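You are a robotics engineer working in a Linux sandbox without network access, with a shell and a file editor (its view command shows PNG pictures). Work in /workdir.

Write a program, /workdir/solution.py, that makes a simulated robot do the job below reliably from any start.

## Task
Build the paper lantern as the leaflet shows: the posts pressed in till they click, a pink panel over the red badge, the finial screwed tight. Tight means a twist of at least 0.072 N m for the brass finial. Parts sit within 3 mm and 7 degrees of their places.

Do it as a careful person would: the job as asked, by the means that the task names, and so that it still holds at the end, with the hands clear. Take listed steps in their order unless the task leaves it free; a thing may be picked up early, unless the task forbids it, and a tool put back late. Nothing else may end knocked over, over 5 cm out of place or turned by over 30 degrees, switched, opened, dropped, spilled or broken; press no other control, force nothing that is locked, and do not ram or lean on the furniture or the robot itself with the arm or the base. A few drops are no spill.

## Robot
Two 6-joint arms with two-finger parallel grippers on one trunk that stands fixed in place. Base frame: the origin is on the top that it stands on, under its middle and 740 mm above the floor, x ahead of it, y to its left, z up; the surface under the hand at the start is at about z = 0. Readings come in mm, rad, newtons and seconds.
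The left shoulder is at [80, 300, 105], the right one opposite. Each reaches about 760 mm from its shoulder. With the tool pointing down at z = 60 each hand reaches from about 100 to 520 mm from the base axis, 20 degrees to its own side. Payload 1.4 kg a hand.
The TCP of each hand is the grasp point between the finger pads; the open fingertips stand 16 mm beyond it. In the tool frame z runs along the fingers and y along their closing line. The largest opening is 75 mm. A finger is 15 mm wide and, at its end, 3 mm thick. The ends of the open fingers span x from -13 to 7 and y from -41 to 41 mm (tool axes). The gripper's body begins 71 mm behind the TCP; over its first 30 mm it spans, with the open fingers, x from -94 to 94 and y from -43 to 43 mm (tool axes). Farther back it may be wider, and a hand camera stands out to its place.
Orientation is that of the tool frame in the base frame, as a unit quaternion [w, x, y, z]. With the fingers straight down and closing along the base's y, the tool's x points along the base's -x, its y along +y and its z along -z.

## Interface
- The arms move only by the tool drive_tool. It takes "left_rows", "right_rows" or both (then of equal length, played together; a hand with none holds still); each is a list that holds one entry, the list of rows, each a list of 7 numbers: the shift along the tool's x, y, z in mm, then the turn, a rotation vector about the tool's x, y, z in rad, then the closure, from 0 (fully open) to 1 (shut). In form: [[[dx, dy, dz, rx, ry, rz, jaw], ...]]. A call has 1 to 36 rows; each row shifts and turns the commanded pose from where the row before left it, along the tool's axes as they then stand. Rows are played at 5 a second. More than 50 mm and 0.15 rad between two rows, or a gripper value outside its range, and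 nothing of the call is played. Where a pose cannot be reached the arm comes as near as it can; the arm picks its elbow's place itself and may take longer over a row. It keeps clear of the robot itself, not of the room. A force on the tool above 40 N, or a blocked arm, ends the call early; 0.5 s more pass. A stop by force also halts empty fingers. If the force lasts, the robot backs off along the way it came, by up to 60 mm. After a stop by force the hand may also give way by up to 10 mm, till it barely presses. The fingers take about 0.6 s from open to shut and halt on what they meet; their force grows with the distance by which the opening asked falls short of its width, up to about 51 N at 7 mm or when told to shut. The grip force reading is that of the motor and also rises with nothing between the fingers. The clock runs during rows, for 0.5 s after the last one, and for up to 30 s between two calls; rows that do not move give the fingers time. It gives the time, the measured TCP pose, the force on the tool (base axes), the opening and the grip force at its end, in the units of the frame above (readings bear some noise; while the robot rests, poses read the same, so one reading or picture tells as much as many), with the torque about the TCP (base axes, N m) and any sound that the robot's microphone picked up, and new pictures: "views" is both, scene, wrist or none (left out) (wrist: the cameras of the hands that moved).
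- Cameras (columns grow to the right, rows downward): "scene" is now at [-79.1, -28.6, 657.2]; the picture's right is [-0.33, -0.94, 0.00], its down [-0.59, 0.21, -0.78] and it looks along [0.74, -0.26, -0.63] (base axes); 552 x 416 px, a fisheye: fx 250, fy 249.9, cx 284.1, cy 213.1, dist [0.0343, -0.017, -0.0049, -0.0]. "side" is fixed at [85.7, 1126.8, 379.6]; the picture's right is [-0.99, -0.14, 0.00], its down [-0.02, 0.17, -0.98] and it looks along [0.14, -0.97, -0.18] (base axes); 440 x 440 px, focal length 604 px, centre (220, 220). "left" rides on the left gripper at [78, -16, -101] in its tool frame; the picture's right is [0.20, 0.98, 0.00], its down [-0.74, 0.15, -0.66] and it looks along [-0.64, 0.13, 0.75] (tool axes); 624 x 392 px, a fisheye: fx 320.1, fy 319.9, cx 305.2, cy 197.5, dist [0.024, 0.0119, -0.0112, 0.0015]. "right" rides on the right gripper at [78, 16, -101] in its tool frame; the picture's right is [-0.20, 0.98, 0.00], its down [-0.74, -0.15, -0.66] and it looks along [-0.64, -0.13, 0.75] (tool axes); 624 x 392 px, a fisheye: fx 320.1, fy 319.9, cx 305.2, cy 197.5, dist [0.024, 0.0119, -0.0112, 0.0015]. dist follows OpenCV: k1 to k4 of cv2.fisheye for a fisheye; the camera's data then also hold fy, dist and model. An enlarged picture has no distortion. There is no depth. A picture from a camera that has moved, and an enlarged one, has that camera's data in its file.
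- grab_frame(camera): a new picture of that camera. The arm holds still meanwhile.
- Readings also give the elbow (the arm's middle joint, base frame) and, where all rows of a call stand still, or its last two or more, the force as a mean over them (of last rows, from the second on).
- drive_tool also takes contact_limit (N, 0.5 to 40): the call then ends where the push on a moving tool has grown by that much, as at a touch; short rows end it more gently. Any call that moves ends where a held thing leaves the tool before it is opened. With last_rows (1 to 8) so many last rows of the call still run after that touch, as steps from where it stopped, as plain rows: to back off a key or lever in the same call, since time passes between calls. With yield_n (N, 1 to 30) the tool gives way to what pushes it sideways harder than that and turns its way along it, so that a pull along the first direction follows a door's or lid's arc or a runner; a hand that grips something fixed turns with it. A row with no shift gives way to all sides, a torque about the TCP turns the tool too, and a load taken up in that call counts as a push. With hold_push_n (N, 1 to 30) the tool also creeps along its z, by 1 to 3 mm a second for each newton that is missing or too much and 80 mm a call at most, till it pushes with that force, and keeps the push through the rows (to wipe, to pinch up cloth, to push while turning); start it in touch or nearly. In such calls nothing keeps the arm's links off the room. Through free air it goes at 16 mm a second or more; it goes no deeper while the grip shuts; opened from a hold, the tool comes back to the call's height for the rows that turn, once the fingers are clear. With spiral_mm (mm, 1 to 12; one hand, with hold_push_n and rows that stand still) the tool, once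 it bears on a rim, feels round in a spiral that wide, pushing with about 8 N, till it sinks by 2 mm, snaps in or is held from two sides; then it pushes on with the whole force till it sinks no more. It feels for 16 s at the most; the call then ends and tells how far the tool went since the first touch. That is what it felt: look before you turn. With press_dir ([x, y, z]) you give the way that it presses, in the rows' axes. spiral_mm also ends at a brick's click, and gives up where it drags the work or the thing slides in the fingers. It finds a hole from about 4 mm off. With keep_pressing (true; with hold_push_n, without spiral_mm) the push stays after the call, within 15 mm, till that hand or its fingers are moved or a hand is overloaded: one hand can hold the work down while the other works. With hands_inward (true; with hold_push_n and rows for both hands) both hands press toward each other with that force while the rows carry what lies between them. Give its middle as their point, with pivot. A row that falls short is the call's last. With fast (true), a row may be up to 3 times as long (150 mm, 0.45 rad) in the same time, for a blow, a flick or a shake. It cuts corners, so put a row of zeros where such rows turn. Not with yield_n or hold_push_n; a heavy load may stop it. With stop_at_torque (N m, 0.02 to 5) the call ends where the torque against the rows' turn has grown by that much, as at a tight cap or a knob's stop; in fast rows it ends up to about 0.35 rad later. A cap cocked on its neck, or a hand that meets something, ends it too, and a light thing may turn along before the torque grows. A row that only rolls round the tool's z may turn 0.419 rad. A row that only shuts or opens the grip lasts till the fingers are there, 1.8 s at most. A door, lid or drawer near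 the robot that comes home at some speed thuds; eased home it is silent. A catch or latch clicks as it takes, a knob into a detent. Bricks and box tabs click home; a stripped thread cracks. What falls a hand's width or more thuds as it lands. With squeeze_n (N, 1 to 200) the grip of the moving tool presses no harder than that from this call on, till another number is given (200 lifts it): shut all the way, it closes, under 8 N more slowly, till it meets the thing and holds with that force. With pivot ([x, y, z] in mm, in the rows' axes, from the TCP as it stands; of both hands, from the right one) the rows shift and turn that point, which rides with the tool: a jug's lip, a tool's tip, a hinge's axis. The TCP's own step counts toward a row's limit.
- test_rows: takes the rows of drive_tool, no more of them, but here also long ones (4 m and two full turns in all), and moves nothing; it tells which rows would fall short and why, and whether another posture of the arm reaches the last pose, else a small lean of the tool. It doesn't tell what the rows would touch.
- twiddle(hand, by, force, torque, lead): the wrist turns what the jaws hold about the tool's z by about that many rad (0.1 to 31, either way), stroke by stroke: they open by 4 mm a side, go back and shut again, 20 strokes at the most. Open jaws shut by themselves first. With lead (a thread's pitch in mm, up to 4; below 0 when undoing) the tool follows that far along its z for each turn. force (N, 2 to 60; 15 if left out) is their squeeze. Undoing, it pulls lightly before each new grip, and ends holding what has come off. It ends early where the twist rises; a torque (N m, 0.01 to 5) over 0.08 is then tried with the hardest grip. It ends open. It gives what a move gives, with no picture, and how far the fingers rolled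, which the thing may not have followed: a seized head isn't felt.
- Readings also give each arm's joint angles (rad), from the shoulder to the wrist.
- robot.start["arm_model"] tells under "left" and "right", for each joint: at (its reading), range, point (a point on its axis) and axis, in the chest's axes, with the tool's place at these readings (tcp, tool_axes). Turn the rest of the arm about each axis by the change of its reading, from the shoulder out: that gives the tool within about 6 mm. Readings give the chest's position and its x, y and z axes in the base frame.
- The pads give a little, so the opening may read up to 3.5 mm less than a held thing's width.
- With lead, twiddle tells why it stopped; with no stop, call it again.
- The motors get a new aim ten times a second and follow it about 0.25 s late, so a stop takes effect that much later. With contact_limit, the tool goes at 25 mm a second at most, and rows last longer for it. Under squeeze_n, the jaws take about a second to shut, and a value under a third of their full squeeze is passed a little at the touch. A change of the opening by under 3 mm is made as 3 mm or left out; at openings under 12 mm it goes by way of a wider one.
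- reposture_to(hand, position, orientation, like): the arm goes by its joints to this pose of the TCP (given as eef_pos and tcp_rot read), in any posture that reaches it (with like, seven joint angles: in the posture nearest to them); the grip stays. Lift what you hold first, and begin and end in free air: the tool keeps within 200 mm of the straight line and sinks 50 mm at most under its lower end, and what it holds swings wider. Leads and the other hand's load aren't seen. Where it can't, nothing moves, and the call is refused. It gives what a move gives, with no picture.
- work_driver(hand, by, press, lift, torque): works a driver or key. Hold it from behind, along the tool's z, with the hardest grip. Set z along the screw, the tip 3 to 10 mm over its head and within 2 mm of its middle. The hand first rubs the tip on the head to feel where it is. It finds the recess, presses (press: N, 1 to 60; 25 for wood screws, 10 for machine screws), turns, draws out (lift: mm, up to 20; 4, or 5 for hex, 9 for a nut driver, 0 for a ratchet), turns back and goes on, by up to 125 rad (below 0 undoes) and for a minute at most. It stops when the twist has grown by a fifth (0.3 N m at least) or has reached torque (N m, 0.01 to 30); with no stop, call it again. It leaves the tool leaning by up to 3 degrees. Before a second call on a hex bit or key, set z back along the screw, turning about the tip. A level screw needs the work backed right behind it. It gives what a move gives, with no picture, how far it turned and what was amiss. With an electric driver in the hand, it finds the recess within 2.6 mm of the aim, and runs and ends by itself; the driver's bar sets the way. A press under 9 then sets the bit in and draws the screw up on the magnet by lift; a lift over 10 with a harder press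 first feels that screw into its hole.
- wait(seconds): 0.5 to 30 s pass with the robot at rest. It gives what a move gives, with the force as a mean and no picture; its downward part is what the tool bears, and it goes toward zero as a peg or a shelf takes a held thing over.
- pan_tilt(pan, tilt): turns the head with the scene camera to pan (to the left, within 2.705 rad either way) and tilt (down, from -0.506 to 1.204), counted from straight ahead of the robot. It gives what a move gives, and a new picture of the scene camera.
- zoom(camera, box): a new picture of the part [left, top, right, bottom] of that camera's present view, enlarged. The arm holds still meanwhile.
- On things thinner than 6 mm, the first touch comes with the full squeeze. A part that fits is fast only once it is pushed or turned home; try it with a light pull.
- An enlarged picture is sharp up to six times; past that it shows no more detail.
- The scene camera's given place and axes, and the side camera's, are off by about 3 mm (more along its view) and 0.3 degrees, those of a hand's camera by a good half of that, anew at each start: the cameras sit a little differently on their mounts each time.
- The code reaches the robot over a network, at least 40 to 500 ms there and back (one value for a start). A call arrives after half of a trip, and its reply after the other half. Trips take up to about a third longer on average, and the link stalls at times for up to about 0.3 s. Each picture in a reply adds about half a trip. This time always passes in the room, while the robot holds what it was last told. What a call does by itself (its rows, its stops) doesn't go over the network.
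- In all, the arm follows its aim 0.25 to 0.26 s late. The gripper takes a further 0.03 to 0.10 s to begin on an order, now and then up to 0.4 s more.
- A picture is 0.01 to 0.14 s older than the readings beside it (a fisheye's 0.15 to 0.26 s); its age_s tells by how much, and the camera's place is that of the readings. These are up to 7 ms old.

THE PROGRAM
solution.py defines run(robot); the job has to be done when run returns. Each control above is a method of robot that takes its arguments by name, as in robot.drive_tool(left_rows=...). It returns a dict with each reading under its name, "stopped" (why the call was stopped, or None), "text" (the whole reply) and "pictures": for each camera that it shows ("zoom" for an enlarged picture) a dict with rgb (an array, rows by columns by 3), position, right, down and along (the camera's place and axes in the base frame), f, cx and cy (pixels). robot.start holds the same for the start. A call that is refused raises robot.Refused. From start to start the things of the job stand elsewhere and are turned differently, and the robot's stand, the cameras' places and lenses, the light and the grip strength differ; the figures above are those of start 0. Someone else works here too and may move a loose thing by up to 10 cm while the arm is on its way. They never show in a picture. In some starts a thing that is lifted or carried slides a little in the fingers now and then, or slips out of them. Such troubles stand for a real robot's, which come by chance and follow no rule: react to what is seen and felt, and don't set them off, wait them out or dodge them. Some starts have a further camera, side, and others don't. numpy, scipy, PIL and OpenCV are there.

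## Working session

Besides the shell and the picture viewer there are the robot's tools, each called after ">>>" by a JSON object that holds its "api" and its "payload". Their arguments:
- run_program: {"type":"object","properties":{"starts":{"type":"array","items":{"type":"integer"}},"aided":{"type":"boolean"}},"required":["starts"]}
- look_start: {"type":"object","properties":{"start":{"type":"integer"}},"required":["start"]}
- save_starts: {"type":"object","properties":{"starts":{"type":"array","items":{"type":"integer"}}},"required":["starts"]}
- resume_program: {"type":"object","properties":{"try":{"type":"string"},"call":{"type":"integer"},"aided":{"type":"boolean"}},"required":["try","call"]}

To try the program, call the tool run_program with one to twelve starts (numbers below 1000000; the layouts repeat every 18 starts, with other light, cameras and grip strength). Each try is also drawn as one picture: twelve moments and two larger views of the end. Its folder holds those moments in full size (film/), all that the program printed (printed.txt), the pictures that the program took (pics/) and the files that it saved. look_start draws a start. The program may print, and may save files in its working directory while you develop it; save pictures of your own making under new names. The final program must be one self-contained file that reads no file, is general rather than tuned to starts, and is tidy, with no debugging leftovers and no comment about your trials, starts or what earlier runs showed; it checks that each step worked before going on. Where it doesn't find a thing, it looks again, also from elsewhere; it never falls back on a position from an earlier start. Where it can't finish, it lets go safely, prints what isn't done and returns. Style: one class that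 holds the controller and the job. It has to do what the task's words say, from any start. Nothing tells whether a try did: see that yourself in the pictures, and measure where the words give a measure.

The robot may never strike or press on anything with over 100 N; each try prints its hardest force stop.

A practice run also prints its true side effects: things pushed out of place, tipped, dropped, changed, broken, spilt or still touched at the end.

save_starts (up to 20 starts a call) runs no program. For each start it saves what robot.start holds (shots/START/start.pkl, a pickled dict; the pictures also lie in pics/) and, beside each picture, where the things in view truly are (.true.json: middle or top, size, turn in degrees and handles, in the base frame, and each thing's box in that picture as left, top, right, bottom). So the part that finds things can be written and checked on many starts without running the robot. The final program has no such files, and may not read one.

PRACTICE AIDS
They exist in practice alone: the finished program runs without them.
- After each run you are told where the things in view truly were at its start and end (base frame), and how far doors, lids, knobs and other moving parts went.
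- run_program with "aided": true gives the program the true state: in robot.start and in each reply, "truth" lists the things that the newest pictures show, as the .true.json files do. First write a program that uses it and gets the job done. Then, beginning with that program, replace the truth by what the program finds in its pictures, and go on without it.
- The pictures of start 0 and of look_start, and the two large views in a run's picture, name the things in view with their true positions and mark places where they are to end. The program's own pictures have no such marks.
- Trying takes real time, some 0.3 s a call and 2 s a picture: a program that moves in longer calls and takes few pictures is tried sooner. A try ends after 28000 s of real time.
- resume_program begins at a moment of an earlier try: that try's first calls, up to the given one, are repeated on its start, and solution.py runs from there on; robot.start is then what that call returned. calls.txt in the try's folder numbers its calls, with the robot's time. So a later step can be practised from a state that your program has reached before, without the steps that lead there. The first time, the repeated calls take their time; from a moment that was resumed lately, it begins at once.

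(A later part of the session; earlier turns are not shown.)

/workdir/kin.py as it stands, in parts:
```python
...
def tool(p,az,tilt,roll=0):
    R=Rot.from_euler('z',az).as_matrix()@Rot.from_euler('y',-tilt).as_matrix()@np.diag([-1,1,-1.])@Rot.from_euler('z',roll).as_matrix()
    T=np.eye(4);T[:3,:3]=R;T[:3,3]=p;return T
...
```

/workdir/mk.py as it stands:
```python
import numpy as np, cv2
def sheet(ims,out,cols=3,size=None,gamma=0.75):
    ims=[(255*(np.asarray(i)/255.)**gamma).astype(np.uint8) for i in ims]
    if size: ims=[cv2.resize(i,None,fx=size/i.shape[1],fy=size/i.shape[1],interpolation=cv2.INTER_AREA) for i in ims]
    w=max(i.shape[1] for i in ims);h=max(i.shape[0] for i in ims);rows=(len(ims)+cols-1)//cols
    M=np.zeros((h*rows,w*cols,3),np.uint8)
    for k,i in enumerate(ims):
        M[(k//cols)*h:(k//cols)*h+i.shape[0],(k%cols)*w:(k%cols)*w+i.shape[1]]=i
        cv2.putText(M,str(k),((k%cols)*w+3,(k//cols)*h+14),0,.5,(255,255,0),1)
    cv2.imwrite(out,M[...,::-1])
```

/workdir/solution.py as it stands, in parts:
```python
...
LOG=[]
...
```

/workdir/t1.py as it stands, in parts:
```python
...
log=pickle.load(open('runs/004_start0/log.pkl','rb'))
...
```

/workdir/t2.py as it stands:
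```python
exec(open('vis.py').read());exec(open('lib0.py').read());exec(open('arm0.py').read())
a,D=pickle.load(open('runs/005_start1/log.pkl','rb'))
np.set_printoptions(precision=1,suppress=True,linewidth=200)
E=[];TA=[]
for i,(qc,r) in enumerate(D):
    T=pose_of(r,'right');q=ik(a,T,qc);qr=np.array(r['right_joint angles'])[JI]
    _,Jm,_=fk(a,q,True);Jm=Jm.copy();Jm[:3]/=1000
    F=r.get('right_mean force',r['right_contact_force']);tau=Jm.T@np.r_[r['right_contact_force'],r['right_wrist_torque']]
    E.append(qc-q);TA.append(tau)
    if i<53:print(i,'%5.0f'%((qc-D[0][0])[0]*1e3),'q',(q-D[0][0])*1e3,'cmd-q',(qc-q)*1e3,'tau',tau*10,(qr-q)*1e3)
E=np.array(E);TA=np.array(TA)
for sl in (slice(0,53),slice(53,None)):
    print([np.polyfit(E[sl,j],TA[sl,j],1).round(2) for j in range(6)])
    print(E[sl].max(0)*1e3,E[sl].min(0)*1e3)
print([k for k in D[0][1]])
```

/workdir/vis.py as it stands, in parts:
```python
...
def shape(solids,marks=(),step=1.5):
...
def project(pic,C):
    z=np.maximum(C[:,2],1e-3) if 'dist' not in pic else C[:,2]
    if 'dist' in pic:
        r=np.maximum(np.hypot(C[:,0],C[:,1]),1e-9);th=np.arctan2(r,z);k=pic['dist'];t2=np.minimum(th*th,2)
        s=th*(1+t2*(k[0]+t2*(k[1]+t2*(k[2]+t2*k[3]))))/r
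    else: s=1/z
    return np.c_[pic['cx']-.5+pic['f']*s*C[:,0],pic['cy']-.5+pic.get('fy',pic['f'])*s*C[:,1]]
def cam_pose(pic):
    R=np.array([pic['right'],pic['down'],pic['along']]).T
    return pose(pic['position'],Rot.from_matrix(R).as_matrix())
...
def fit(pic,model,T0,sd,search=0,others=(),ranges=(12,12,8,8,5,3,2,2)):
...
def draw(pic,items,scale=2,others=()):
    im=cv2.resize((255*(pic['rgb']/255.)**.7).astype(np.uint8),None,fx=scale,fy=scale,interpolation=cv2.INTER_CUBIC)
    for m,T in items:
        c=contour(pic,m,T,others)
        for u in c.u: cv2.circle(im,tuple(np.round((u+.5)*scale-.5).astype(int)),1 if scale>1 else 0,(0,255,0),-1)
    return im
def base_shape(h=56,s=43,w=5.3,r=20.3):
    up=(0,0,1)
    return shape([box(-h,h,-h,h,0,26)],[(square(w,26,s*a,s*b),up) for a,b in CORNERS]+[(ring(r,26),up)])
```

View /workdir/tmp/a.png

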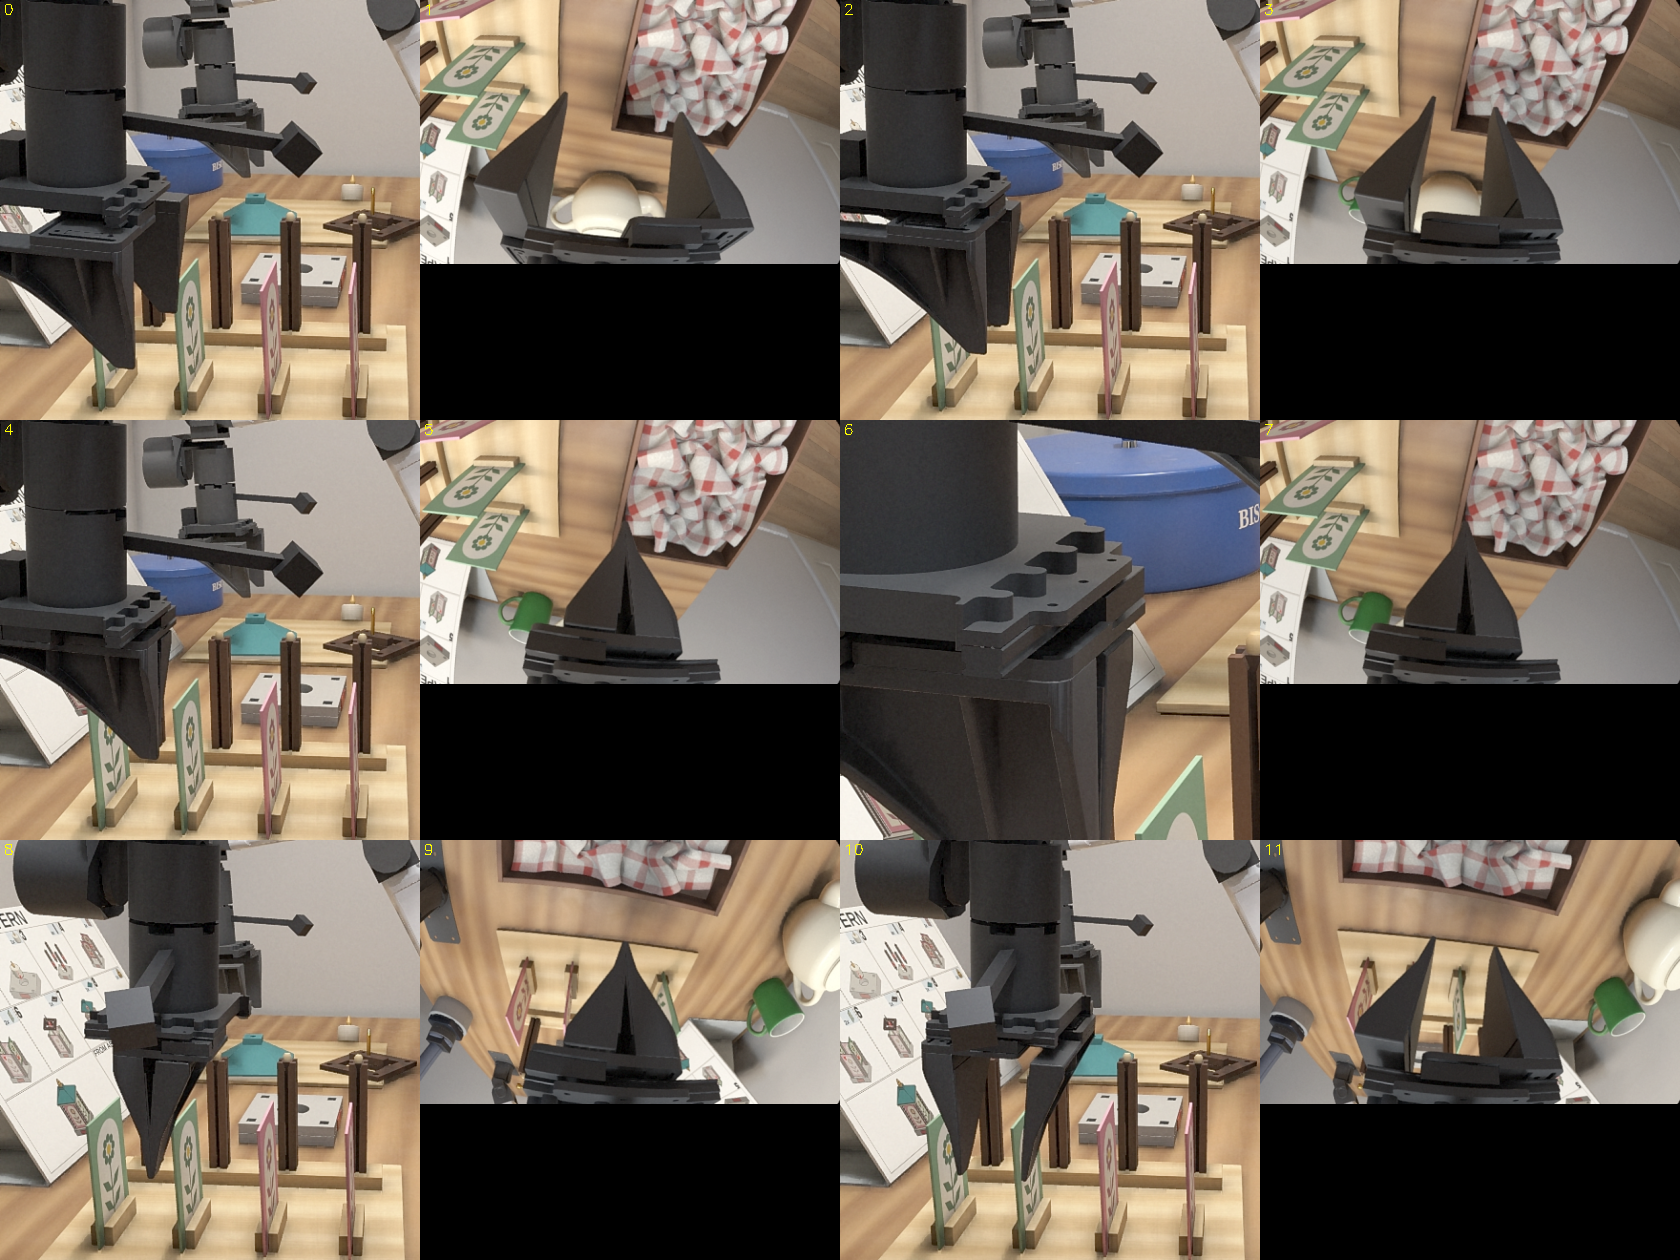

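```bash
cd /workdir; mkdir -p src old; mv kin.py t1.py t2.py old/ 2>/dev/null
cat > src/a_geometry.py <<'E'
"""Builds the paper lantern of the leaflet with two soft arms.

Lengths are in mm, angles in rad, poses are 4x4 matrices. The parts are found by
fitting their outlines to the pictures. One Kalman filter holds the parts' poses
together with the errors of the arms and the cameras.
"""
from types import SimpleNamespace as Record

import cv2
import numpy as np
from scipy.spatial import ConvexHull
from scipy.spatial.transform import Rotation

DEG = np.pi / 180
UP = np.array([0., 0., 1.])
CORNERS = [(1, 1), (-1, 1), (-1, -1), (1, -1)]


# ---------------------------------------------------------------- poses

def pose(place=(0, 0, 0), turn=(0, 0, 0)):
    """The pose with this place and this rotation vector."""
    T = np.eye(4)
    T[:3, :3] = cv2.Rodrigues(np.array(turn, float))[0]
    T[:3, 3] = place
    return T


def spin(axis, angle):
    """Turns about the x, y or z axis (0, 1, 2), for any array of angles."""
    i, j = (axis + 1) % 3, (axis + 2) % 3
    T = np.zeros(np.shape(angle) + (4, 4))
    T[..., axis, axis] = T[..., 3, 3] = 1
    T[..., i, i] = T[..., j, j] = np.cos(angle)
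    T[..., j, i] = np.sin(angle)
    T[..., i, j] = -np.sin(angle)
    return T


def raised(height):
    return pose((0, 0, height))


def inv(T):
    return np.linalg.inv(T)


def apply(T, points):
    return np.asarray(points, float) @ np.swapaxes(T[..., :3, :3], -1, -2) + (
        T[..., None, :3, 3] if T.ndim > 2 else T[:3, 3])


def nudge(x):
    return pose(x[:3], x[3:])


def gap(A, B):
    """The shift and rotation vector that lead from A to B, in A's axes."""
    D = inv(A) @ B
    return np.r_[D[:3, 3], Rotation.from_matrix(D[:3, :3]).as_rotvec()]


def between(A, B, share):
    return A @ nudge(gap(A, B) * share)


def length(v):
    return np.linalg.norm(v, axis=-1)


def unit(v):
    return v / np.maximum(length(v), 1e-9)[..., None]


def heading(T):
    return np.arctan2(T[1, 0], T[0, 0])


def lean(T):
    return np.arccos(np.clip(T[2, 2], -1, 1))


def wrap(angle, period=2 * np.pi):
    return (angle + period / 2) % period - period / 2


def tool_turn(azimuth, tilt):
    """Fingers closing level, pointing down and tilted toward the azimuth."""
    return spin(2, azimuth) @ spin(1, np.pi - tilt)


E
cat > src/b_arm.py <<'E'
# ---------------------------------------------------------------- the arms

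ARM_FOOT = {'left': pose((60, 300, 0)), 'right': pose((60, -300, 0))}
CHAIN = [(2, raised(0)), (1, pose((20, 0, 105))), (1, raised(264)),
         (1, pose((-60, 0, 245))), (0, raised(74)), (2, raised(0))]
FLANGE_TO_TCP = pose((44, 0, 166.25))
JOINT_LOW = np.array([-2.3, -1.5, 0.4, -1.53, -1.45, -2.05])
JOINT_HIGH = np.array([2.3, 2.0, 3.0, 1.53, 1.45, 2.05])
LENS = {'left': np.array([78., -16, -101]), 'right': np.array([78., 16, -101])}


def links(side, q):
    """The frames of the six links and of the tool, for any array of postures."""
    T, frames = ARM_FOOT[side], []
    for k, (axis, offset) in enumerate(CHAIN):
        T = T @ offset @ spin(axis, q[..., k])
        frames.append(T)
    return frames + [T @ FLANGE_TO_TCP]


def tool_at(side, q):
    return links(side, q)[-1]


def joints_for(side, T):
    """The posture for each tool pose, NaN where it is out of reach."""
    wrist = (inv(ARM_FOOT[side]) @ T @ inv(FLANGE_TO_TCP))[..., :3, 3]
    swing = np.arctan2(wrist[..., 1], wrist[..., 0])
    R = spin(2, -swing) @ T
    across = -np.arcsin(np.clip(R[..., 1, 2], -1, 1))
    pitch = wrap(np.arctan2(R[..., 0, 2], R[..., 2, 2]) - 2) + 2
    R = spin(0, -across) @ spin(1, -pitch) @ R
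    out = length(wrist[..., :2]) - 20 - 74 * np.sin(pitch)
    high = wrist[..., 2] - 105 - 74 * np.cos(pitch)
    upper, lower = 264, np.hypot(245, 60)
    cosine = (out ** 2 + high ** 2 - upper ** 2 - lower ** 2) / (2 * upper * lower)
    bend = np.arccos(np.where(abs(cosine) < 1, cosine, np.nan))
    shoulder = np.arctan2(out, high) - np.arctan2(
        lower * np.sin(bend), upper + lower * np.cos(bend))
    elbow = bend + np.arctan2(60, 245)
    return np.stack([swing, shoulder, elbow, pitch - shoulder - elbow, across,
                     np.arctan2(R[..., 1, 0], R[..., 0, 0])], -1)


def joint_room(q):
    """How far each posture is from the nearest joint limit."""
    return np.nan_to_num(np.minimum(q - JOINT_LOW, JOINT_HIGH - q).min(-1), nan=-1)


def jacobian(side, q):
    """Shift and turn of the tool in base axes for each joint's turn."""
    frames = links(side, q)
    axes = np.array([T[:3, axis] for T, (axis, _) in zip(frames, CHAIN)])
    levers = frames[-1][:3, 3] - np.array([T[:3, 3] for T in frames[:6]])
    return np.r_[np.cross(axes, levers).T, axes.T]


def chain_of_balls(a, b, count):
    return np.linspace(a, b, count)


LINK_BALLS = [
    np.array([(0, 0, 45, 55), (20, 0, 105, 58)]),
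    chain_of_balls((0, 0, 50, 40), (0, 0, 264, 46), 6),
    np.r_[chain_of_balls((-55, 0, 25, 40), (-60, 0, 200, 32), 6), [(-60, 0, 245, 42)]],
    np.array([(-25, 0, 35, 38), (-62, 0, 74, 36), (-25, 0, 74, 34)]),
    chain_of_balls((0, 0, 0, 34), (0, 0, 62, 33), 4),
]


def finger_outline(z):
    """From x, to x and thickness of a finger at this z of the tool."""
    stations = [-58, -45, -25, 0, 16]
    return (np.interp(z, stations, [-90, -68, -42, -15, -4]),
            np.interp(z, stations, [8, 8, 7, 6, 5]),
            np.interp(z, stations, [26, 21, 12, 6, 3]))


def hand_balls(side, opening):
    """Balls (x, y, z, radius) in the tool frame that cover the gripper."""
    balls = [(x, y, -75, 12) for x in np.linspace(-84, 0, 6) for y in np.linspace(-34, 34, 5)]
    balls += [(*(LENS[side] + (10, 0, -10)), 19)]
    balls += list(chain_of_balls((-5, 0, -120, 8), (65, LENS[side][1], -112, 8), 5))
    for z in (14.5, 11, 7, 2, -4, -11, -19, -28, -38, -50):
        back, front, thick = finger_outline(z)
        r = thick / 2
        for x in np.linspace(back + r, front - r, 3 + int((front - back) / 25)):
            balls += [(x, sign * (opening / 2 + r), z, r) for sign in (-1, 1)]
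    return np.array(balls)


def body_balls(side, q, opening):
    """Middles (postures, balls, 3) and radii of the balls that cover an arm."""
    frames = links(side, np.atleast_2d(q))
    groups = list(zip(frames, LINK_BALLS)) + [(frames[-1], hand_balls(side, opening))]
    return (np.concatenate([apply(T, balls[:, :3]) for T, balls in groups], 1),
            np.concatenate([balls[:, 3] for _, balls in groups]))


E
cat > dev.py <<'E'
import glob,pickle,json,time
for f in sorted(glob.glob('/workdir/src/[a-y]_*.py')): exec(compile(open(f).read(),f,'exec'))
from mk import sheet
np.set_printoptions(precision=2,suppress=True,linewidth=170)
def truth(s):
    th={}
    for f in sorted(glob.glob(f'/workdir/shots/{s}/pics/*.true.json')):
        for t in json.load(open(f))['things']: th[(t['name'],tuple(t.get('centre',[])))]=t
    return list(th.values())
def read_pose(r,side):
    w,x,y,z=r[side+'_tcp_rot'];return pose(r[side+'_eef_pos'],Rotation.from_quat([x,y,z,w]).as_rotvec())
E
cat > t6.py <<'E'
exec(open('dev.py').read())
import vis
L=pickle.load(open('runs/006_start1/log.pkl','rb'))
print({k:v for k,v in L[1][-1].items() if k!='pictures'})
ims=[]
def over(pic,r,sc=1.5):
    im=cv2.resize((255*(pic['rgb']/255.)**.6).astype(np.uint8),None,fx=sc,fy=sc)
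    for side in ('left','right'):
        q=joints_for(side,read_pose(r,side));print(q,r[side+'_joint angles'],np.abs(tool_at(side,q)-read_pose(r,side)).max())
        P,rad=body_balls(side,q,r[side+'_width']);C=apply(inv(vis.cam_pose(pic)),P[0]);u=vis.project(pic,C)
        for a,b,c in zip(u,rad,C):
            if c[2]>30:cv2.circle(im,tuple((a*sc).astype(int)),int(sc*b*pic['f']/length(c)),(0,255,0),1)
    return im
for i in (0,12,18): ims.append(over(L[i][-1]['pictures']['zoom'],L[i+1][-1]))
for s in (0,4):
    st=pickle.load(open(f'shots/{s}/start.pkl','rb'));ims.append(over(st['pictures']['side'],st))
ims.append(over(st['pictures']['scene'],st,1.2))
sheet(ims,'tmp/a.png',3,gamma=1)
E
python3 t6.py
```

```text
{'stopped': None, 'text': "clock: 1.8\nleft_eef_pos: [337.0, 325.8, 148.4]\nleft_tcp_rot: [0.003, -0.002, 1.0, -0.004]\nleft_contact_force: [3.1, -0.8, 1.1]\nleft_mean force: [4.94, -0.66, 1.77]\nleft_wrist_torque: [-0.05, -0.08, 0.03]\nleft_width: 75.0\nleft_grasp_force: 0.1\nleft_joint angles: [-0.086, 0.19, 0.0, 1.524, 1.424, 1.562, -0.082]\nleft_elbow: [129.9, 306.1, 364.0]\nright_eef_pos: [398.2, -294.5, 120.2]\nright_tcp_rot: [-0.011, -0.002, 1.0, 0.007]\nright_contact_force: [-0.2, -0.4, 0.5]\nright_mean force: [0.33, -0.42, -0.2]\nright_wrist_torque: [0.0, -0.04, -0.01]\nright_width: 75.0\nright_grasp_force: 0.1\nright_joint angles: [0.009, 0.454, 0.0, 1.288, 1.419, 1.557, 0.005]\nright_elbow: [195.9, -299.1, 341.9]\nleft joints allow a turn about the tool's z of: [2.094, -2.269]\nchest position: [0.1, 0.0, 104.9]\nchest axes: [[1.0, 0.0, 0.0], [0.0, 1.0, 0.0], [0.0, 0.0, 1.0]]\nhead pan, tilt: [-0.105, 0.777]", 'clock': 1.8, 'left_eef_pos': [337.0, 325.8, 148.4], 'left_tcp_rot': [0.003, -0.002, 1.0, -0.004], 'left_contact_force': [3.1, -0.8, 1.1], 'left_mean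 force': [4.94, -0.66, 1.77], 'left_wrist_torque': [-0.05, -0.08, 0.03], 'left_width': 75.0, 'left_grasp_force': 0.1, 'left_joint angles': [-0.086, 0.19, 0.0, 1.524, 1.424, 1.562, -0.082], 'left_elbow': [129.9, 306.1, 364.0], 'right_eef_pos': [398.2, -294.5, 120.2], 'right_tcp_rot': [-0.011, -0.002, 1.0, 0.007], 'right_contact_force': [-0.2, -0.4, 0.5], 'right_mean force': [0.33, -0.42, -0.2], 'right_wrist_torque': [0.0, -0.04, -0.01], 'right_width': 75.0, 'right_grasp_force': 0.1, 'right_joint angles': [0.009, 0.454, 0.0, 1.288, 1.419, 1.557, 0.005], 'right_elbow': [195.9, -299.1, 341.9], "left joints allow a turn about the tool's z of": [2.094, -2.269], 'chest position': [0.1, 0.0, 104.9], 'chest axes': [[1.0, 0.0, 0.0], [0.0, 1.0, 0.0], [0.0, 0.0, 1.0]], 'head pan, tilt': [-0.105, 0.777]}
[0.09 0.19 1.52 1.42 0.01 0.08] [-0.086, 0.19, 0.0, 1.524, 1.424, 1.562, -0.082] 1.1368683772161603e-13
[ 0.01  0.45  1.29  1.42 -0.01  0.  ] [0.009, 0.454, 0.0, 1.288, 1.419, 1.557, 0.005] 2.2737367544323206e-13
[-0.05  0.    1.72  1.42  0.01  1.51] [0.049, 0.003, 0.0, 1.721, 1.415, 1.562, -1.506] 2.5153490401663703e-16
[ 0.01  0.45  1.29  1.42 -0.01  0.  ] [0.009, 0.454, 0.0, 1.288, 1.421, 1.557, 0.005] 2.2737367544323206e-13
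[-0.05  0.    1.73  1.42  0.01  1.51] [0.049, 0.0, 0.0, 1.724, 1.415, 1.564, -1.511] 1.1368683772161603e-13
[ 0.01  0.45  1.29  1.42 -0.01  0.  ] [0.009, 0.454, 0.0, 1.288, 1.421, 1.557, 0.005] 2.2737367544323206e-13
[-0.01  0.44  1.33  1.38  0.01 -0.01] [0.01, 0.438, 0.0, 1.33, 1.381, 1.56, 0.012] 1.7053025658242404e-13
[-1.08  0.38  1.4   1.35  0.01 -1.08] [-1.084, 0.38, 0.0, 1.401, 1.349, 1.578, -1.077] 1.1368683772161603e-13
[-0.01  0.44  1.33  1.39  0.01 -0.01] [0.009, 0.44, 0.0, 1.326, 1.396, 1.562, 0.01] 1.7053025658242404e-13
[ 0.01  0.45  1.29  1.41 -0.02  0.01] [0.009, 0.452, 0.0, 1.288, 1.41, 1.555, 0.01] 8.526512829121202e-14
[-0.01  0.44  1.33  1.39  0.01 -0.01] [0.009, 0.44, 0.0, 1.326, 1.396, 1.562, 0.01] 1.7053025658242404e-13
[ 0.01  0.45  1.29  1.41 -0.02  0.01] [0.009, 0.452, 0.0, 1.288, 1.41, 1.555, 0.01] 8.526512829121202e-14
```

View /workdir/tmp/a.png

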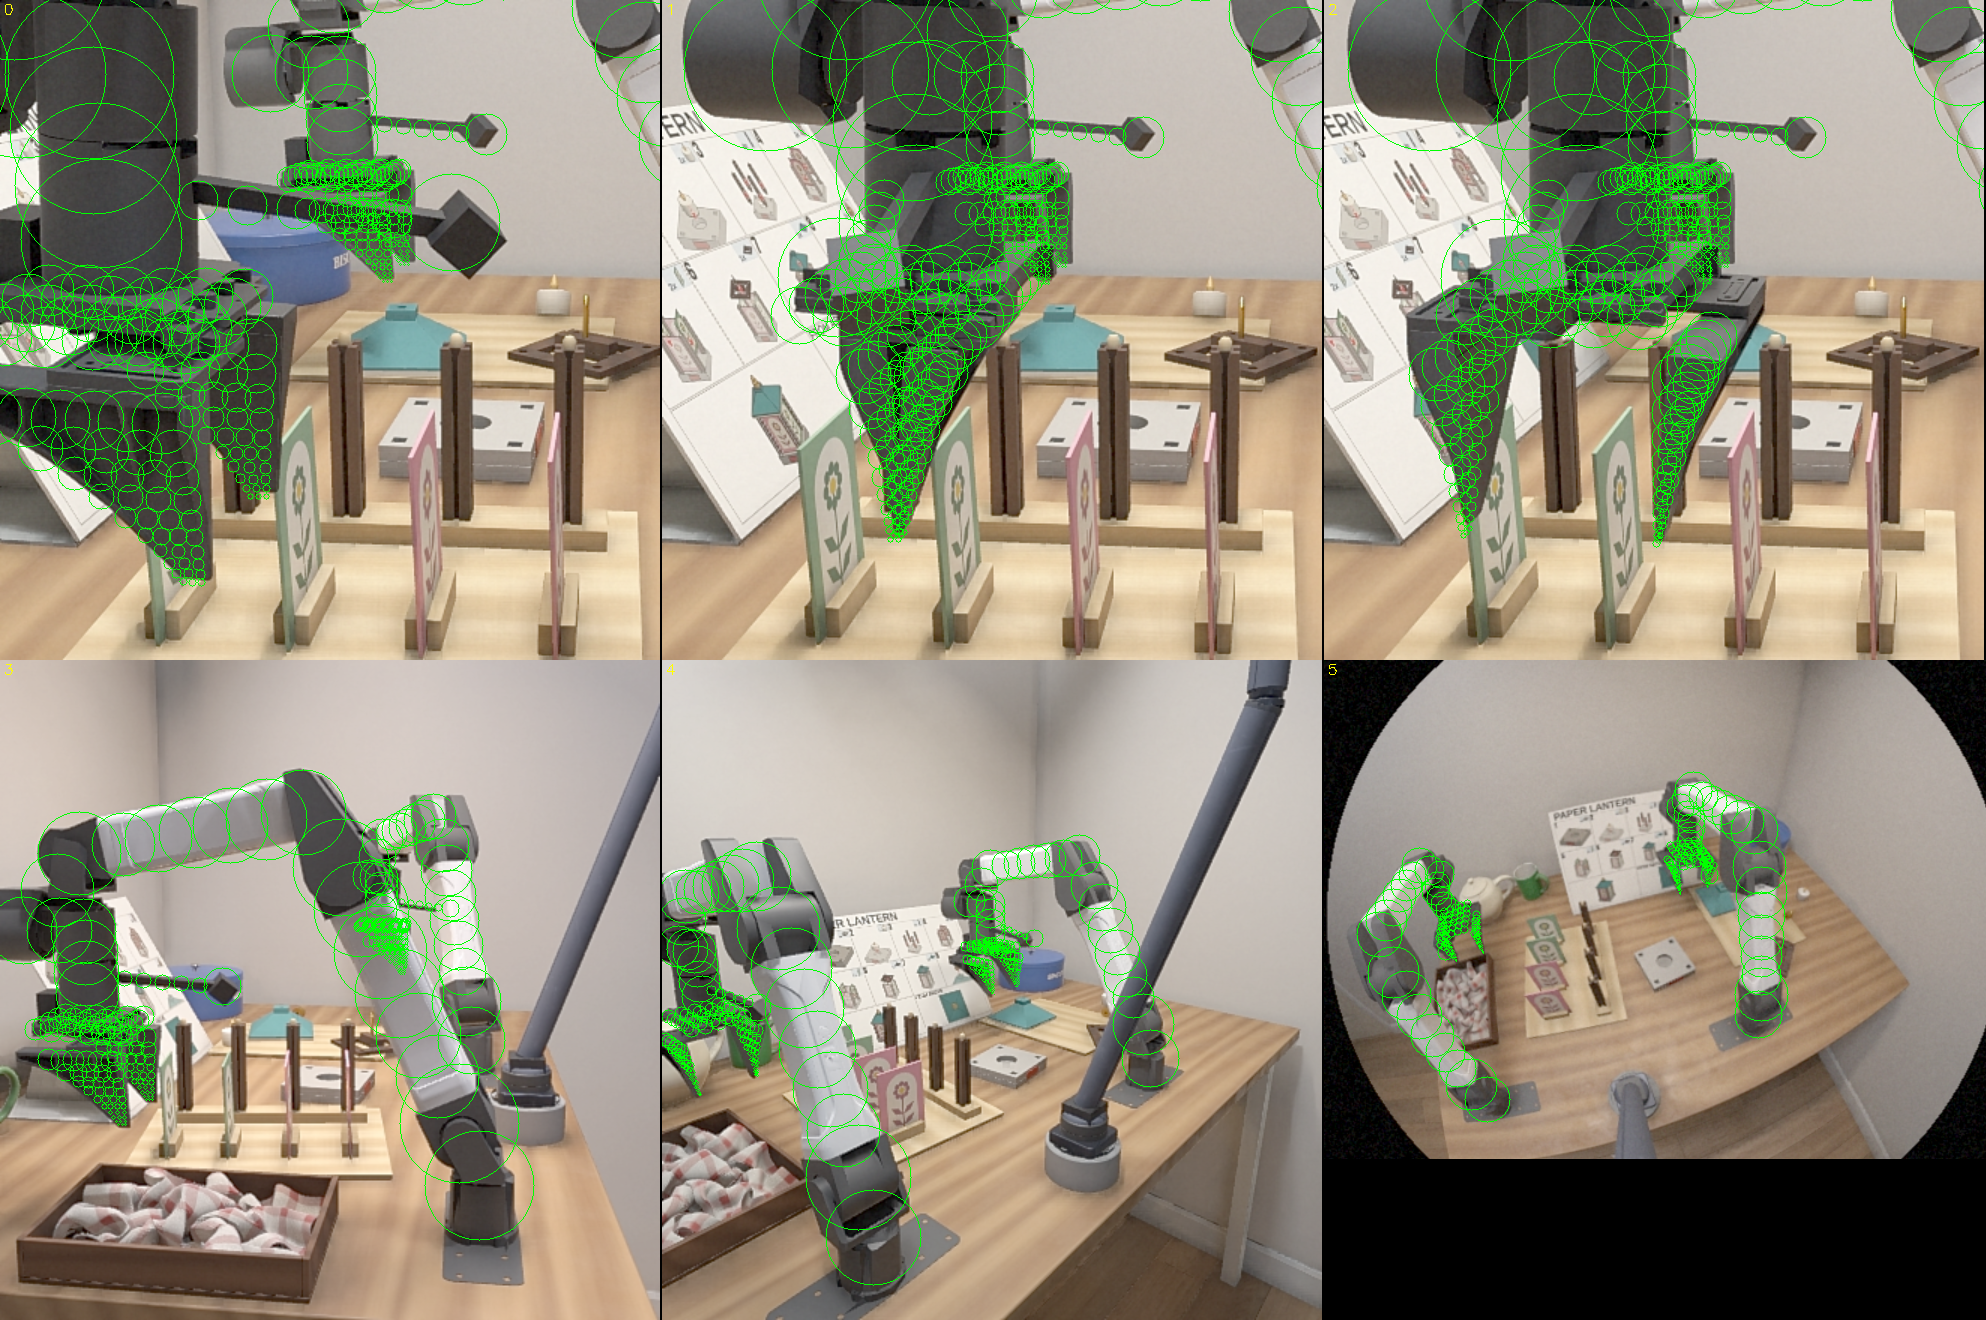

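```bash
cd /workdir; cat > ex1.py <<'E'
import pickle
def read_pose(r,side):
    w,x,y,z=r[side+'_tcp_rot'];return pose(r[side+'_eef_pos'],Rotation.from_quat([x,y,z,w]).as_rotvec())
def proj(p,P):
    v=np.array(P,float)-p['position'];c=np.array([v@p['right'],v@p['down'],v@p['along']])
    r=np.hypot(c[0],c[1]);th=np.arctan2(r,c[2]);k=p['dist'];td=th*(1+k[0]*th**2+k[1]*th**4+k[2]*th**6+k[3]*th**8)
    return np.array([p['cx']+p['f']*td*c[0]/r,p['cy']+p['fy']*td*c[1]/r])
def run(robot):
    rng=np.random.default_rng(1);LOG=[('start',robot.start)]
    things={t['name']:t for t in robot.start['truth']}
    B=np.array(things['lantern base']['centre']);aim={s:read_pose(robot.start,s) for s in LENS}
    wall=-430 if B[1]>100 else -720
    def free(side,Q,zmin):
        P,r=body_balls(side,Q,75);P=P[:,2:];r=r[2:]
        o='left' if side=='right' else 'right'
        O,ro=body_balls(o,joints_for(o,aim[o]),75);O=O[0,:24];ro=ro[:24]+40
        ok=(P[:,6:,2]-r[6:]>zmin).all() and (P[...,0]+r<500+.55*P[...,2]).all() and (P[...,1]-r>wall).all()
        ok=ok and (length(P[...,:2]-[-40,0])-r>90).all()
        return ok and (length(P[:,:,None]-O)-r[:,None]-ro>30).all()
    def go(side,q,views='none'):
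        q0=joints_for(side,aim[side]);Ts=tool_at(side,np.linspace(q0,q,200))
        d=np.array([gap(a,b) for a,b in zip(Ts,Ts[1:])]);n=int(np.ceil(max(length(d[:,:3]).max()*200/40,length(d[:,3:]).max()*200/.13,2)))
        Ts=tool_at(side,np.linspace(q0,q,n+1));rows=[[*map(float,gap(a,b)),0.] for a,b in zip(Ts,Ts[1:])]+[[0.]*7]*2
        while rows:
            r=robot.drive_tool(**{side+'_rows':[rows[:36]]},views=views if len(rows)<=36 else 'none');rows=rows[36:]
        aim[side]=Ts[-1];LOG.append(('move',side,q0,q,r))
        if r['stopped']:print(r['stopped'])
        return r
    def zoom(cam,pic,P,rad):
        u=proj(pic,P);h=pic['f']*rad/np.linalg.norm(np.array(P)-pic['position']);H_,W_=pic['rgb'].shape[:2];h=min(h,H_/2-1)
        u=np.clip(u,h,[W_-h,H_-h]);return robot.zoom(camera=cam,box=[int(u[0]-h),int(u[1]-h),int(u[0]+h),int(u[1]+h)])
    park={s:np.array([0.0 if s=='right' else .5,-.4,1.7,1.2,0,0]) for s in LENS}
    for s in LENS:go(s,park[s])
    pic=robot.pan_tilt(pan=float(np.arctan2(B[1],B[0]+80)),tilt=.95)['pictures']['scene']
    LOG.append(('scene',zoom('scene',pic,B,100)))
    for side in LENS:
        n=0
        while n<45:
            az=rng.uniform(-3.14,3.14);el=rng.uniform(.35,1.3);d=rng.uniform(200,420)
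            eye=B+d*np.array([-np.cos(az)*np.cos(el),-np.sin(az)*np.cos(el),np.sin(el)])
            a=rng.uniform(20,42)*DEG
            T=tool_turn(az+rng.normal()*.3,np.pi/2-el-a)@spin(0,rng.normal()*.15);T[:3,3]=eye-T[:3,:3]@LENS[side]
            q=joints_for(side,T)
            if joint_room(q)<.05 or q[2]<.6:continue
            if not free(side,np.linspace(joints_for(side,aim[side]),q,15),165):continue
            r=go(side,q,'wrist');n+=1
            LOG.append(('cal',side,r,zoom(side,r['pictures'][side],B,105)))
        for k in range(2000):
            v=park[side]+rng.normal(size=6)*.4*(k>0)
            if joint_room(v)>.05 and free(side,np.r_[np.linspace(joints_for(side,aim[side]),v,15),np.linspace(v,park[side],15)],165):break
        go(side,v);go(side,park[side])
    for x in LOG:
        if x[0]=='move':x[4]['pictures']={k:{a:b for a,b in p.items() if a!='rgb'} for k,p in x[4]['pictures'].items()}
    pickle.dump(LOG,open('log.pkl','wb'))
E
cat src/a_*.py src/b_*.py ex1.py > solution.py
```

```text
(no output)
```

>>> {"api": "run_program", "payload": {"starts": [1,3,6], "aided": true}}

```text
start 1: the program ran to its end; ended at 317 s after 188 calls; force stops 0; side effects: none; picture: runs/007_start1/film.png
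truly, at the start (base frame, mm): lantern base middle [309.0, -114.0, 13.0], turned -90.0 degrees; lantern panel middle [220.0, 161.0, 63.0], turned -89.0 degrees; lantern panel middle [360.0, 164.0, 63.0], turned -89.0 degrees; lantern panel middle [290.0, 162.0, 63.0], turned -89.0 degrees; lantern panel middle [430.0, 166.0, 63.0], turned -89.0 degrees; battery tea light middle [274.0, -531.0, 29.0], turned 160.0 degrees; top frame middle [230.0, -364.0, 39.0], turned 148.0 degrees; lantern roof middle [405.0, -341.0, 34.0], turned 95.0 degrees; lantern post middle [220.0, 49.0, 77.0], turned -89.0 degrees; lantern post middle [290.0, 50.0, 77.0], turned -89.0 degrees; lantern post middle [360.0, 52.0, 77.0], turned -89.0 degrees; lantern post middle [430.0, 54.0, 77.0], turned -89.0 degrees; brass finial middle [76.0, -508.0, 12.0], turned -29.0 degrees; roof board middle [355.0, -400.0, 4.0], turned -90.0 degrees; tea towel middle [326.0, 417.0, 21.0], its own corners [[207.0, 488.0, 7.0], [207.0, 332.0, 19.0], [443.0, 346.0, 7.0], [443.0, 487.0, 7.0]], 32% lying open; linen tray middle [325.0, 415.0, 20.0], turned -90.0 degrees
truly, at the end (base frame, mm): lantern base middle [309.0, -114.0, 13.0], turned -90.0 degrees; lantern panel middle [220.0, 161.0, 63.0], turned -89.0 degrees; lantern panel middle [360.0, 164.0, 63.0], turned -89.0 degrees; lantern panel middle [290.0, 162.0, 63.0], turned -89.0 degrees; lantern panel middle [430.0, 166.0, 63.0], turned -89.0 degrees; battery tea light middle [274.0, -531.0, 29.0], turned 160.0 degrees; top frame middle [230.0, -364.0, 39.0], turned 148.0 degrees; lantern roof middle [405.0, -341.0, 34.0], turned 95.0 degrees; lantern post middle [220.0, 49.0, 77.0], turned -89.0 degrees; lantern post middle [290.0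, 50.0, 77.0], turned -89.0 degrees; lantern post middle [360.0, 52.0, 77.0], turned -89.0 degrees; lantern post middle [430.0, 54.0, 77.0], turned -89.0 degrees; tea towel middle [326.0, 417.0, 21.0], its own corners [[207.0, 488.0, 7.0], [207.0, 332.0, 19.0], [443.0, 346.0, 7.0], [443.0, 487.0, 7.0]], 32% lying open; linen tray middle [325.0, 415.0, 20.0], turned -90.0 degrees; roof board middle [355.0, -400.0, 4.0], turned -90.0 degrees; leaflet middle [620.0, -136.0, 133.0], turned -92.0 degrees

start 3: the program ran to its end; ended at 283 s after 188 calls; force stops 0; side effects: none; picture: runs/007_start3/film.png
truly, at the start (base frame, mm): lantern base middle [307.0, 212.0, 13.0], turned -92.0 degrees; lantern panel middle [229.0, 543.0, 63.0], turned -102.0 degrees; lantern panel middle [366.0, 514.0, 63.0], turned -102.0 degrees; lantern panel middle [297.0, 529.0, 63.0], turned -102.0 degrees; lantern panel middle [434.0, 500.0, 63.0], turned -102.0 degrees; battery tea light middle [321.0, -237.0, 24.0], turned -76.0 degrees; top frame middle [159.0, -18.0, 36.0], turned -71.0 degrees; lantern roof middle [430.0, -5.0, 34.0], turned -90.0 degrees; lantern post middle [204.0, 434.0, 77.0], turned -102.0 degrees; lantern post middle [272.0, 420.0, 77.0], turned -102.0 degrees; lantern post middle [341.0, 405.0, 77.0], turned -102.0 degrees; lantern post middle [409.0, 391.0, 77.0], turned -102.0 degrees; brass finial middle [423.0, -215.0, 12.0], turned 34.0 degrees; tea towel middle [326.0, 767.0, 21.0], its own corners [[207.0, 838.0, 7.0], [207.0, 682.0, 19.0], [443.0, 696.0, 7.0], [443.0, 837.0, 7.0]], 32% lying open; post board middle [321.0, 483.0, 13.0], turned -102.0 degrees; linen tray middle [325.0, 765.0, 20.0], turned -90.0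 degrees
truly, at the end (base frame, mm): lantern base middle [307.0, 212.0, 13.0], turned -92.0 degrees; lantern panel middle [229.0, 543.0, 63.0], turned -102.0 degrees; lantern panel middle [366.0, 514.0, 63.0], turned -102.0 degrees; lantern panel middle [297.0, 529.0, 63.0], turned -102.0 degrees; lantern panel middle [434.0, 500.0, 63.0], turned -102.0 degrees; battery tea light middle [321.0, -237.0, 24.0], turned -76.0 degrees; top frame middle [159.0, -18.0, 36.0], turned -71.0 degrees; lantern roof middle [430.0, -5.0, 34.0], turned -90.0 degrees; lantern post middle [204.0, 434.0, 77.0], turned -102.0 degrees; lantern post middle [272.0, 420.0, 77.0], turned -102.0 degrees; lantern post middle [341.0, 405.0, 77.0], turned -102.0 degrees; lantern post middle [409.0, 391.0, 77.0], turned -102.0 degrees; brass finial middle [423.0, -215.0, 12.0], turned 34.0 degrees; post board middle [321.0, 483.0, 13.0], turned -102.0 degrees; roof board middle [355.0, -50.0, 4.0], turned -90.0 degrees; lid middle [630.0, -290.0, 88.0], turned -86.0 degrees

start 6: the program ran to its end; ended at 248 s after 188 calls; force stops 0; side effects: none; picture: runs/007_start6/film.png
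truly, at the start (base frame, mm): lantern base middle [272.0, -164.0, 13.0], turned -75.0 degrees; lantern panel middle [213.0, 137.0, 63.0], turned -91.0 degrees; lantern panel middle [353.0, 135.0, 63.0], turned -91.0 degrees; lantern panel middle [283.0, 136.0, 63.0], turned -91.0 degrees; lantern panel middle [423.0, 134.0, 63.0], turned -91.0 degrees; battery tea light middle [194.0, -542.0, 29.0], turned -82.0 degrees; top frame middle [272.0, -405.0, 39.0], turned -90.0 degrees; lantern roof middle [492.0, -490.0, 34.0], turned 126.0 degrees; lantern post middle [210.0, 25.0, 77.0], turned -91.0 degrees; lantern post middle [280.0, 24.0, 77.0], turned -91.0 degrees; lantern post middle [350.0, 23.0, 77.0], turned -91.0 degrees; lantern post middle [420.0, 22.0, 77.0], turned -91.0 degrees; brass finial middle [287.0, -567.0, 20.0], turned 85.0 degrees; tea towel middle [326.0, 367.0, 21.0], its own corners [[207.0, 438.0, 7.0], [207.0, 282.0, 19.0], [443.0, 296.0, 7.0], [443.0, 437.0, 7.0]], 32% lying open; linen tray middle [325.0, 365.0, 20.0], turned -90.0 degrees; roof board middle [355.0, -450.0, 4.0], turned -90.0 degrees
truly, at the end (base frame, mm): lantern base middle [272.0, -164.0, 13.0], turned -75.0 degrees; lantern panel middle [213.0, 137.0, 63.0], turned -91.0 degrees; lantern panel middle [353.0, 135.0, 63.0], turned -91.0 degrees; lantern panel middle [283.0, 136.0, 63.0], turned -91.0 degrees; lantern panel middle [423.0, 134.0, 63.0], turned -91.0 degrees; battery tea light middle [194.0, -542.0, 29.0], turned -82.0 degrees; top frame middle [272.0, -405.0, 39.0], turned -90.0 degrees; lantern roof middle [492.0, -490.0, 34.0], turned 126.0 degrees; lantern post middle [210.0, 25.0, 77.0], turned -91.0 degrees; lantern post middle [280.0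, 24.0, 77.0], turned -91.0 degrees; lantern post middle [350.0, 23.0, 77.0], turned -91.0 degrees; lantern post middle [420.0, 22.0, 77.0], turned -91.0 degrees; brass finial middle [287.0, -567.0, 20.0], turned 85.0 degrees; tea towel middle [326.0, 367.0, 21.0], its own corners [[207.0, 438.0, 7.0], [207.0, 282.0, 19.0], [443.0, 296.0, 7.0], [443.0, 437.0, 7.0]], 32% lying open; linen tray middle [325.0, 365.0, 20.0], turned -90.0 degrees; roof board middle [355.0, -450.0, 4.0], turned -90.0 degrees
```

```bash
cd /workdir; cat > c1.py <<'E'
exec(open('dev.py').read())
import vis
M=vis.base_shape(56,43,5.36,20.15)
for s in (1,3,6):
    L=pickle.load(open(f'runs/007_start{s}/log.pkl','rb'))
    t=[t for t in L[0][1]['truth'] if t['name']=='lantern base'][0];W=pose([*t['centre'][:2],0],[0,0,t['yaw']*DEG])
    out=[];ims=[];last={}
    for x in L:
        if x[0]=='move':last[x[1]]=x
        if x[0]!='cal':continue
        _,side,r,z=x;pic=z['pictures']['zoom'];C=vis.cam_pose(pic)
        f=vis.fit(pic,M,inv(C)@W,[20,20,20,.1,.1,.1],search=120,ranges=(25,20,12,12,8,8,5,3,2,2))
        out.append(dict(side=side,C=C,T=f.T,H=f.H,score=f.score,rms=f.rms,q0=last[side][2],qc=last[side][3],r={k:v for k,v in r.items() if k!='pictures'},W=W))
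        if len(ims)<20 and len(out)%4==0:ims.append(vis.draw(pic,[(M,f.T)],1))
        pic.pop('img')
    print(s,np.array([o['score'] for o in out]),np.median([o['rms'] for o in out]))
    pickle.dump(out,open(f'tmp/cal{s}.pkl','wb'))
    if s==1:sheet(ims,'tmp/a.png',5,300,1)
E
time python3 c1.py
```

```text
1 [0.95 0.77 0.74 0.88 0.95 0.83 0.7  0.94 0.73 0.84 0.81 0.95 0.74 0.81 0.9  0.93 0.95 0.63 0.79 0.95 0.87 0.86 0.97 0.86 0.86 0.68 0.87 0.78 0.67 0.93 0.89 0.95 0.86
 0.78 0.98 0.88 0.93 0.71 0.74 0.67 0.95 0.94 0.8  0.92 0.84 0.85 0.99 0.74 0.85 0.9  0.94 0.96 0.84 0.94 0.94 0.85 0.52 0.97 0.86 0.86 0.91 0.92 0.96 0.83 0.92 0.91
 0.64 0.59 0.86 0.97 0.83 0.74 1.   0.94 0.94 0.98 0.93 0.68 0.62 0.8  0.81 0.87 0.65 0.91 0.94 0.89 0.96 0.78 0.93 0.64] 0.1305737651046963
3 [0.93 0.98 0.89 0.77 0.9  0.75 0.55 0.99 0.82 0.46 0.89 0.72 0.7  0.86 0.93 0.99 0.69 0.82 0.99 0.92 0.92 0.72 0.83 0.93 0.89 0.82 0.83 0.88 0.97 0.94 0.82 0.72 0.77
 0.85 0.56 0.93 0.84 0.9  0.8  0.86 0.84 0.9  0.93 0.89 0.98 0.82 0.85 0.89 0.83 0.86 0.89 0.83 0.76 0.86 0.84 0.76 0.83 0.93 0.83 0.84 0.89 0.83 0.82 0.85 0.94 0.84
 0.81 0.84 0.92 0.79 0.85 0.84 0.82 0.88 0.85 0.87 0.64 0.8  0.84 0.81 0.82 0.85 0.83 0.82 0.95 0.88 0.95 0.93 0.8  0.95] 0.13998337018047657
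6 [0.79 0.69 0.86 0.76 0.88 0.79 0.89 0.93 0.81 0.86 0.89 0.73 0.6  0.94 0.92 0.87 0.79 0.64 0.84 0.79 0.62 0.91 0.86 0.89 0.38 0.57 0.94 0.81 0.85 0.71 0.65 0.72 0.86
 0.69 0.81 0.86 0.71 0.79 0.23 0.84 0.74 0.54 0.92 0.96 0.84 0.94 0.93 0.91 0.54 0.84 0.95 0.74 0.91 0.79 0.94 0.61 0.6  0.94 0.75 0.65 0.65 0.51 0.69 0.6  0.89 0.89
 0.83 0.95 0.87 0.91 0.86 0.85 0.75 0.95 0.97 0.96 0.6  0.88 0.92 0.8  0.88 0.91 0.75 0.71 0.81 0.79 0.74 0.75 0.95 0.9 ] 0.15338773917761556
real	0m34.195s
user	0m30.696s
sys	0m0.600s
```

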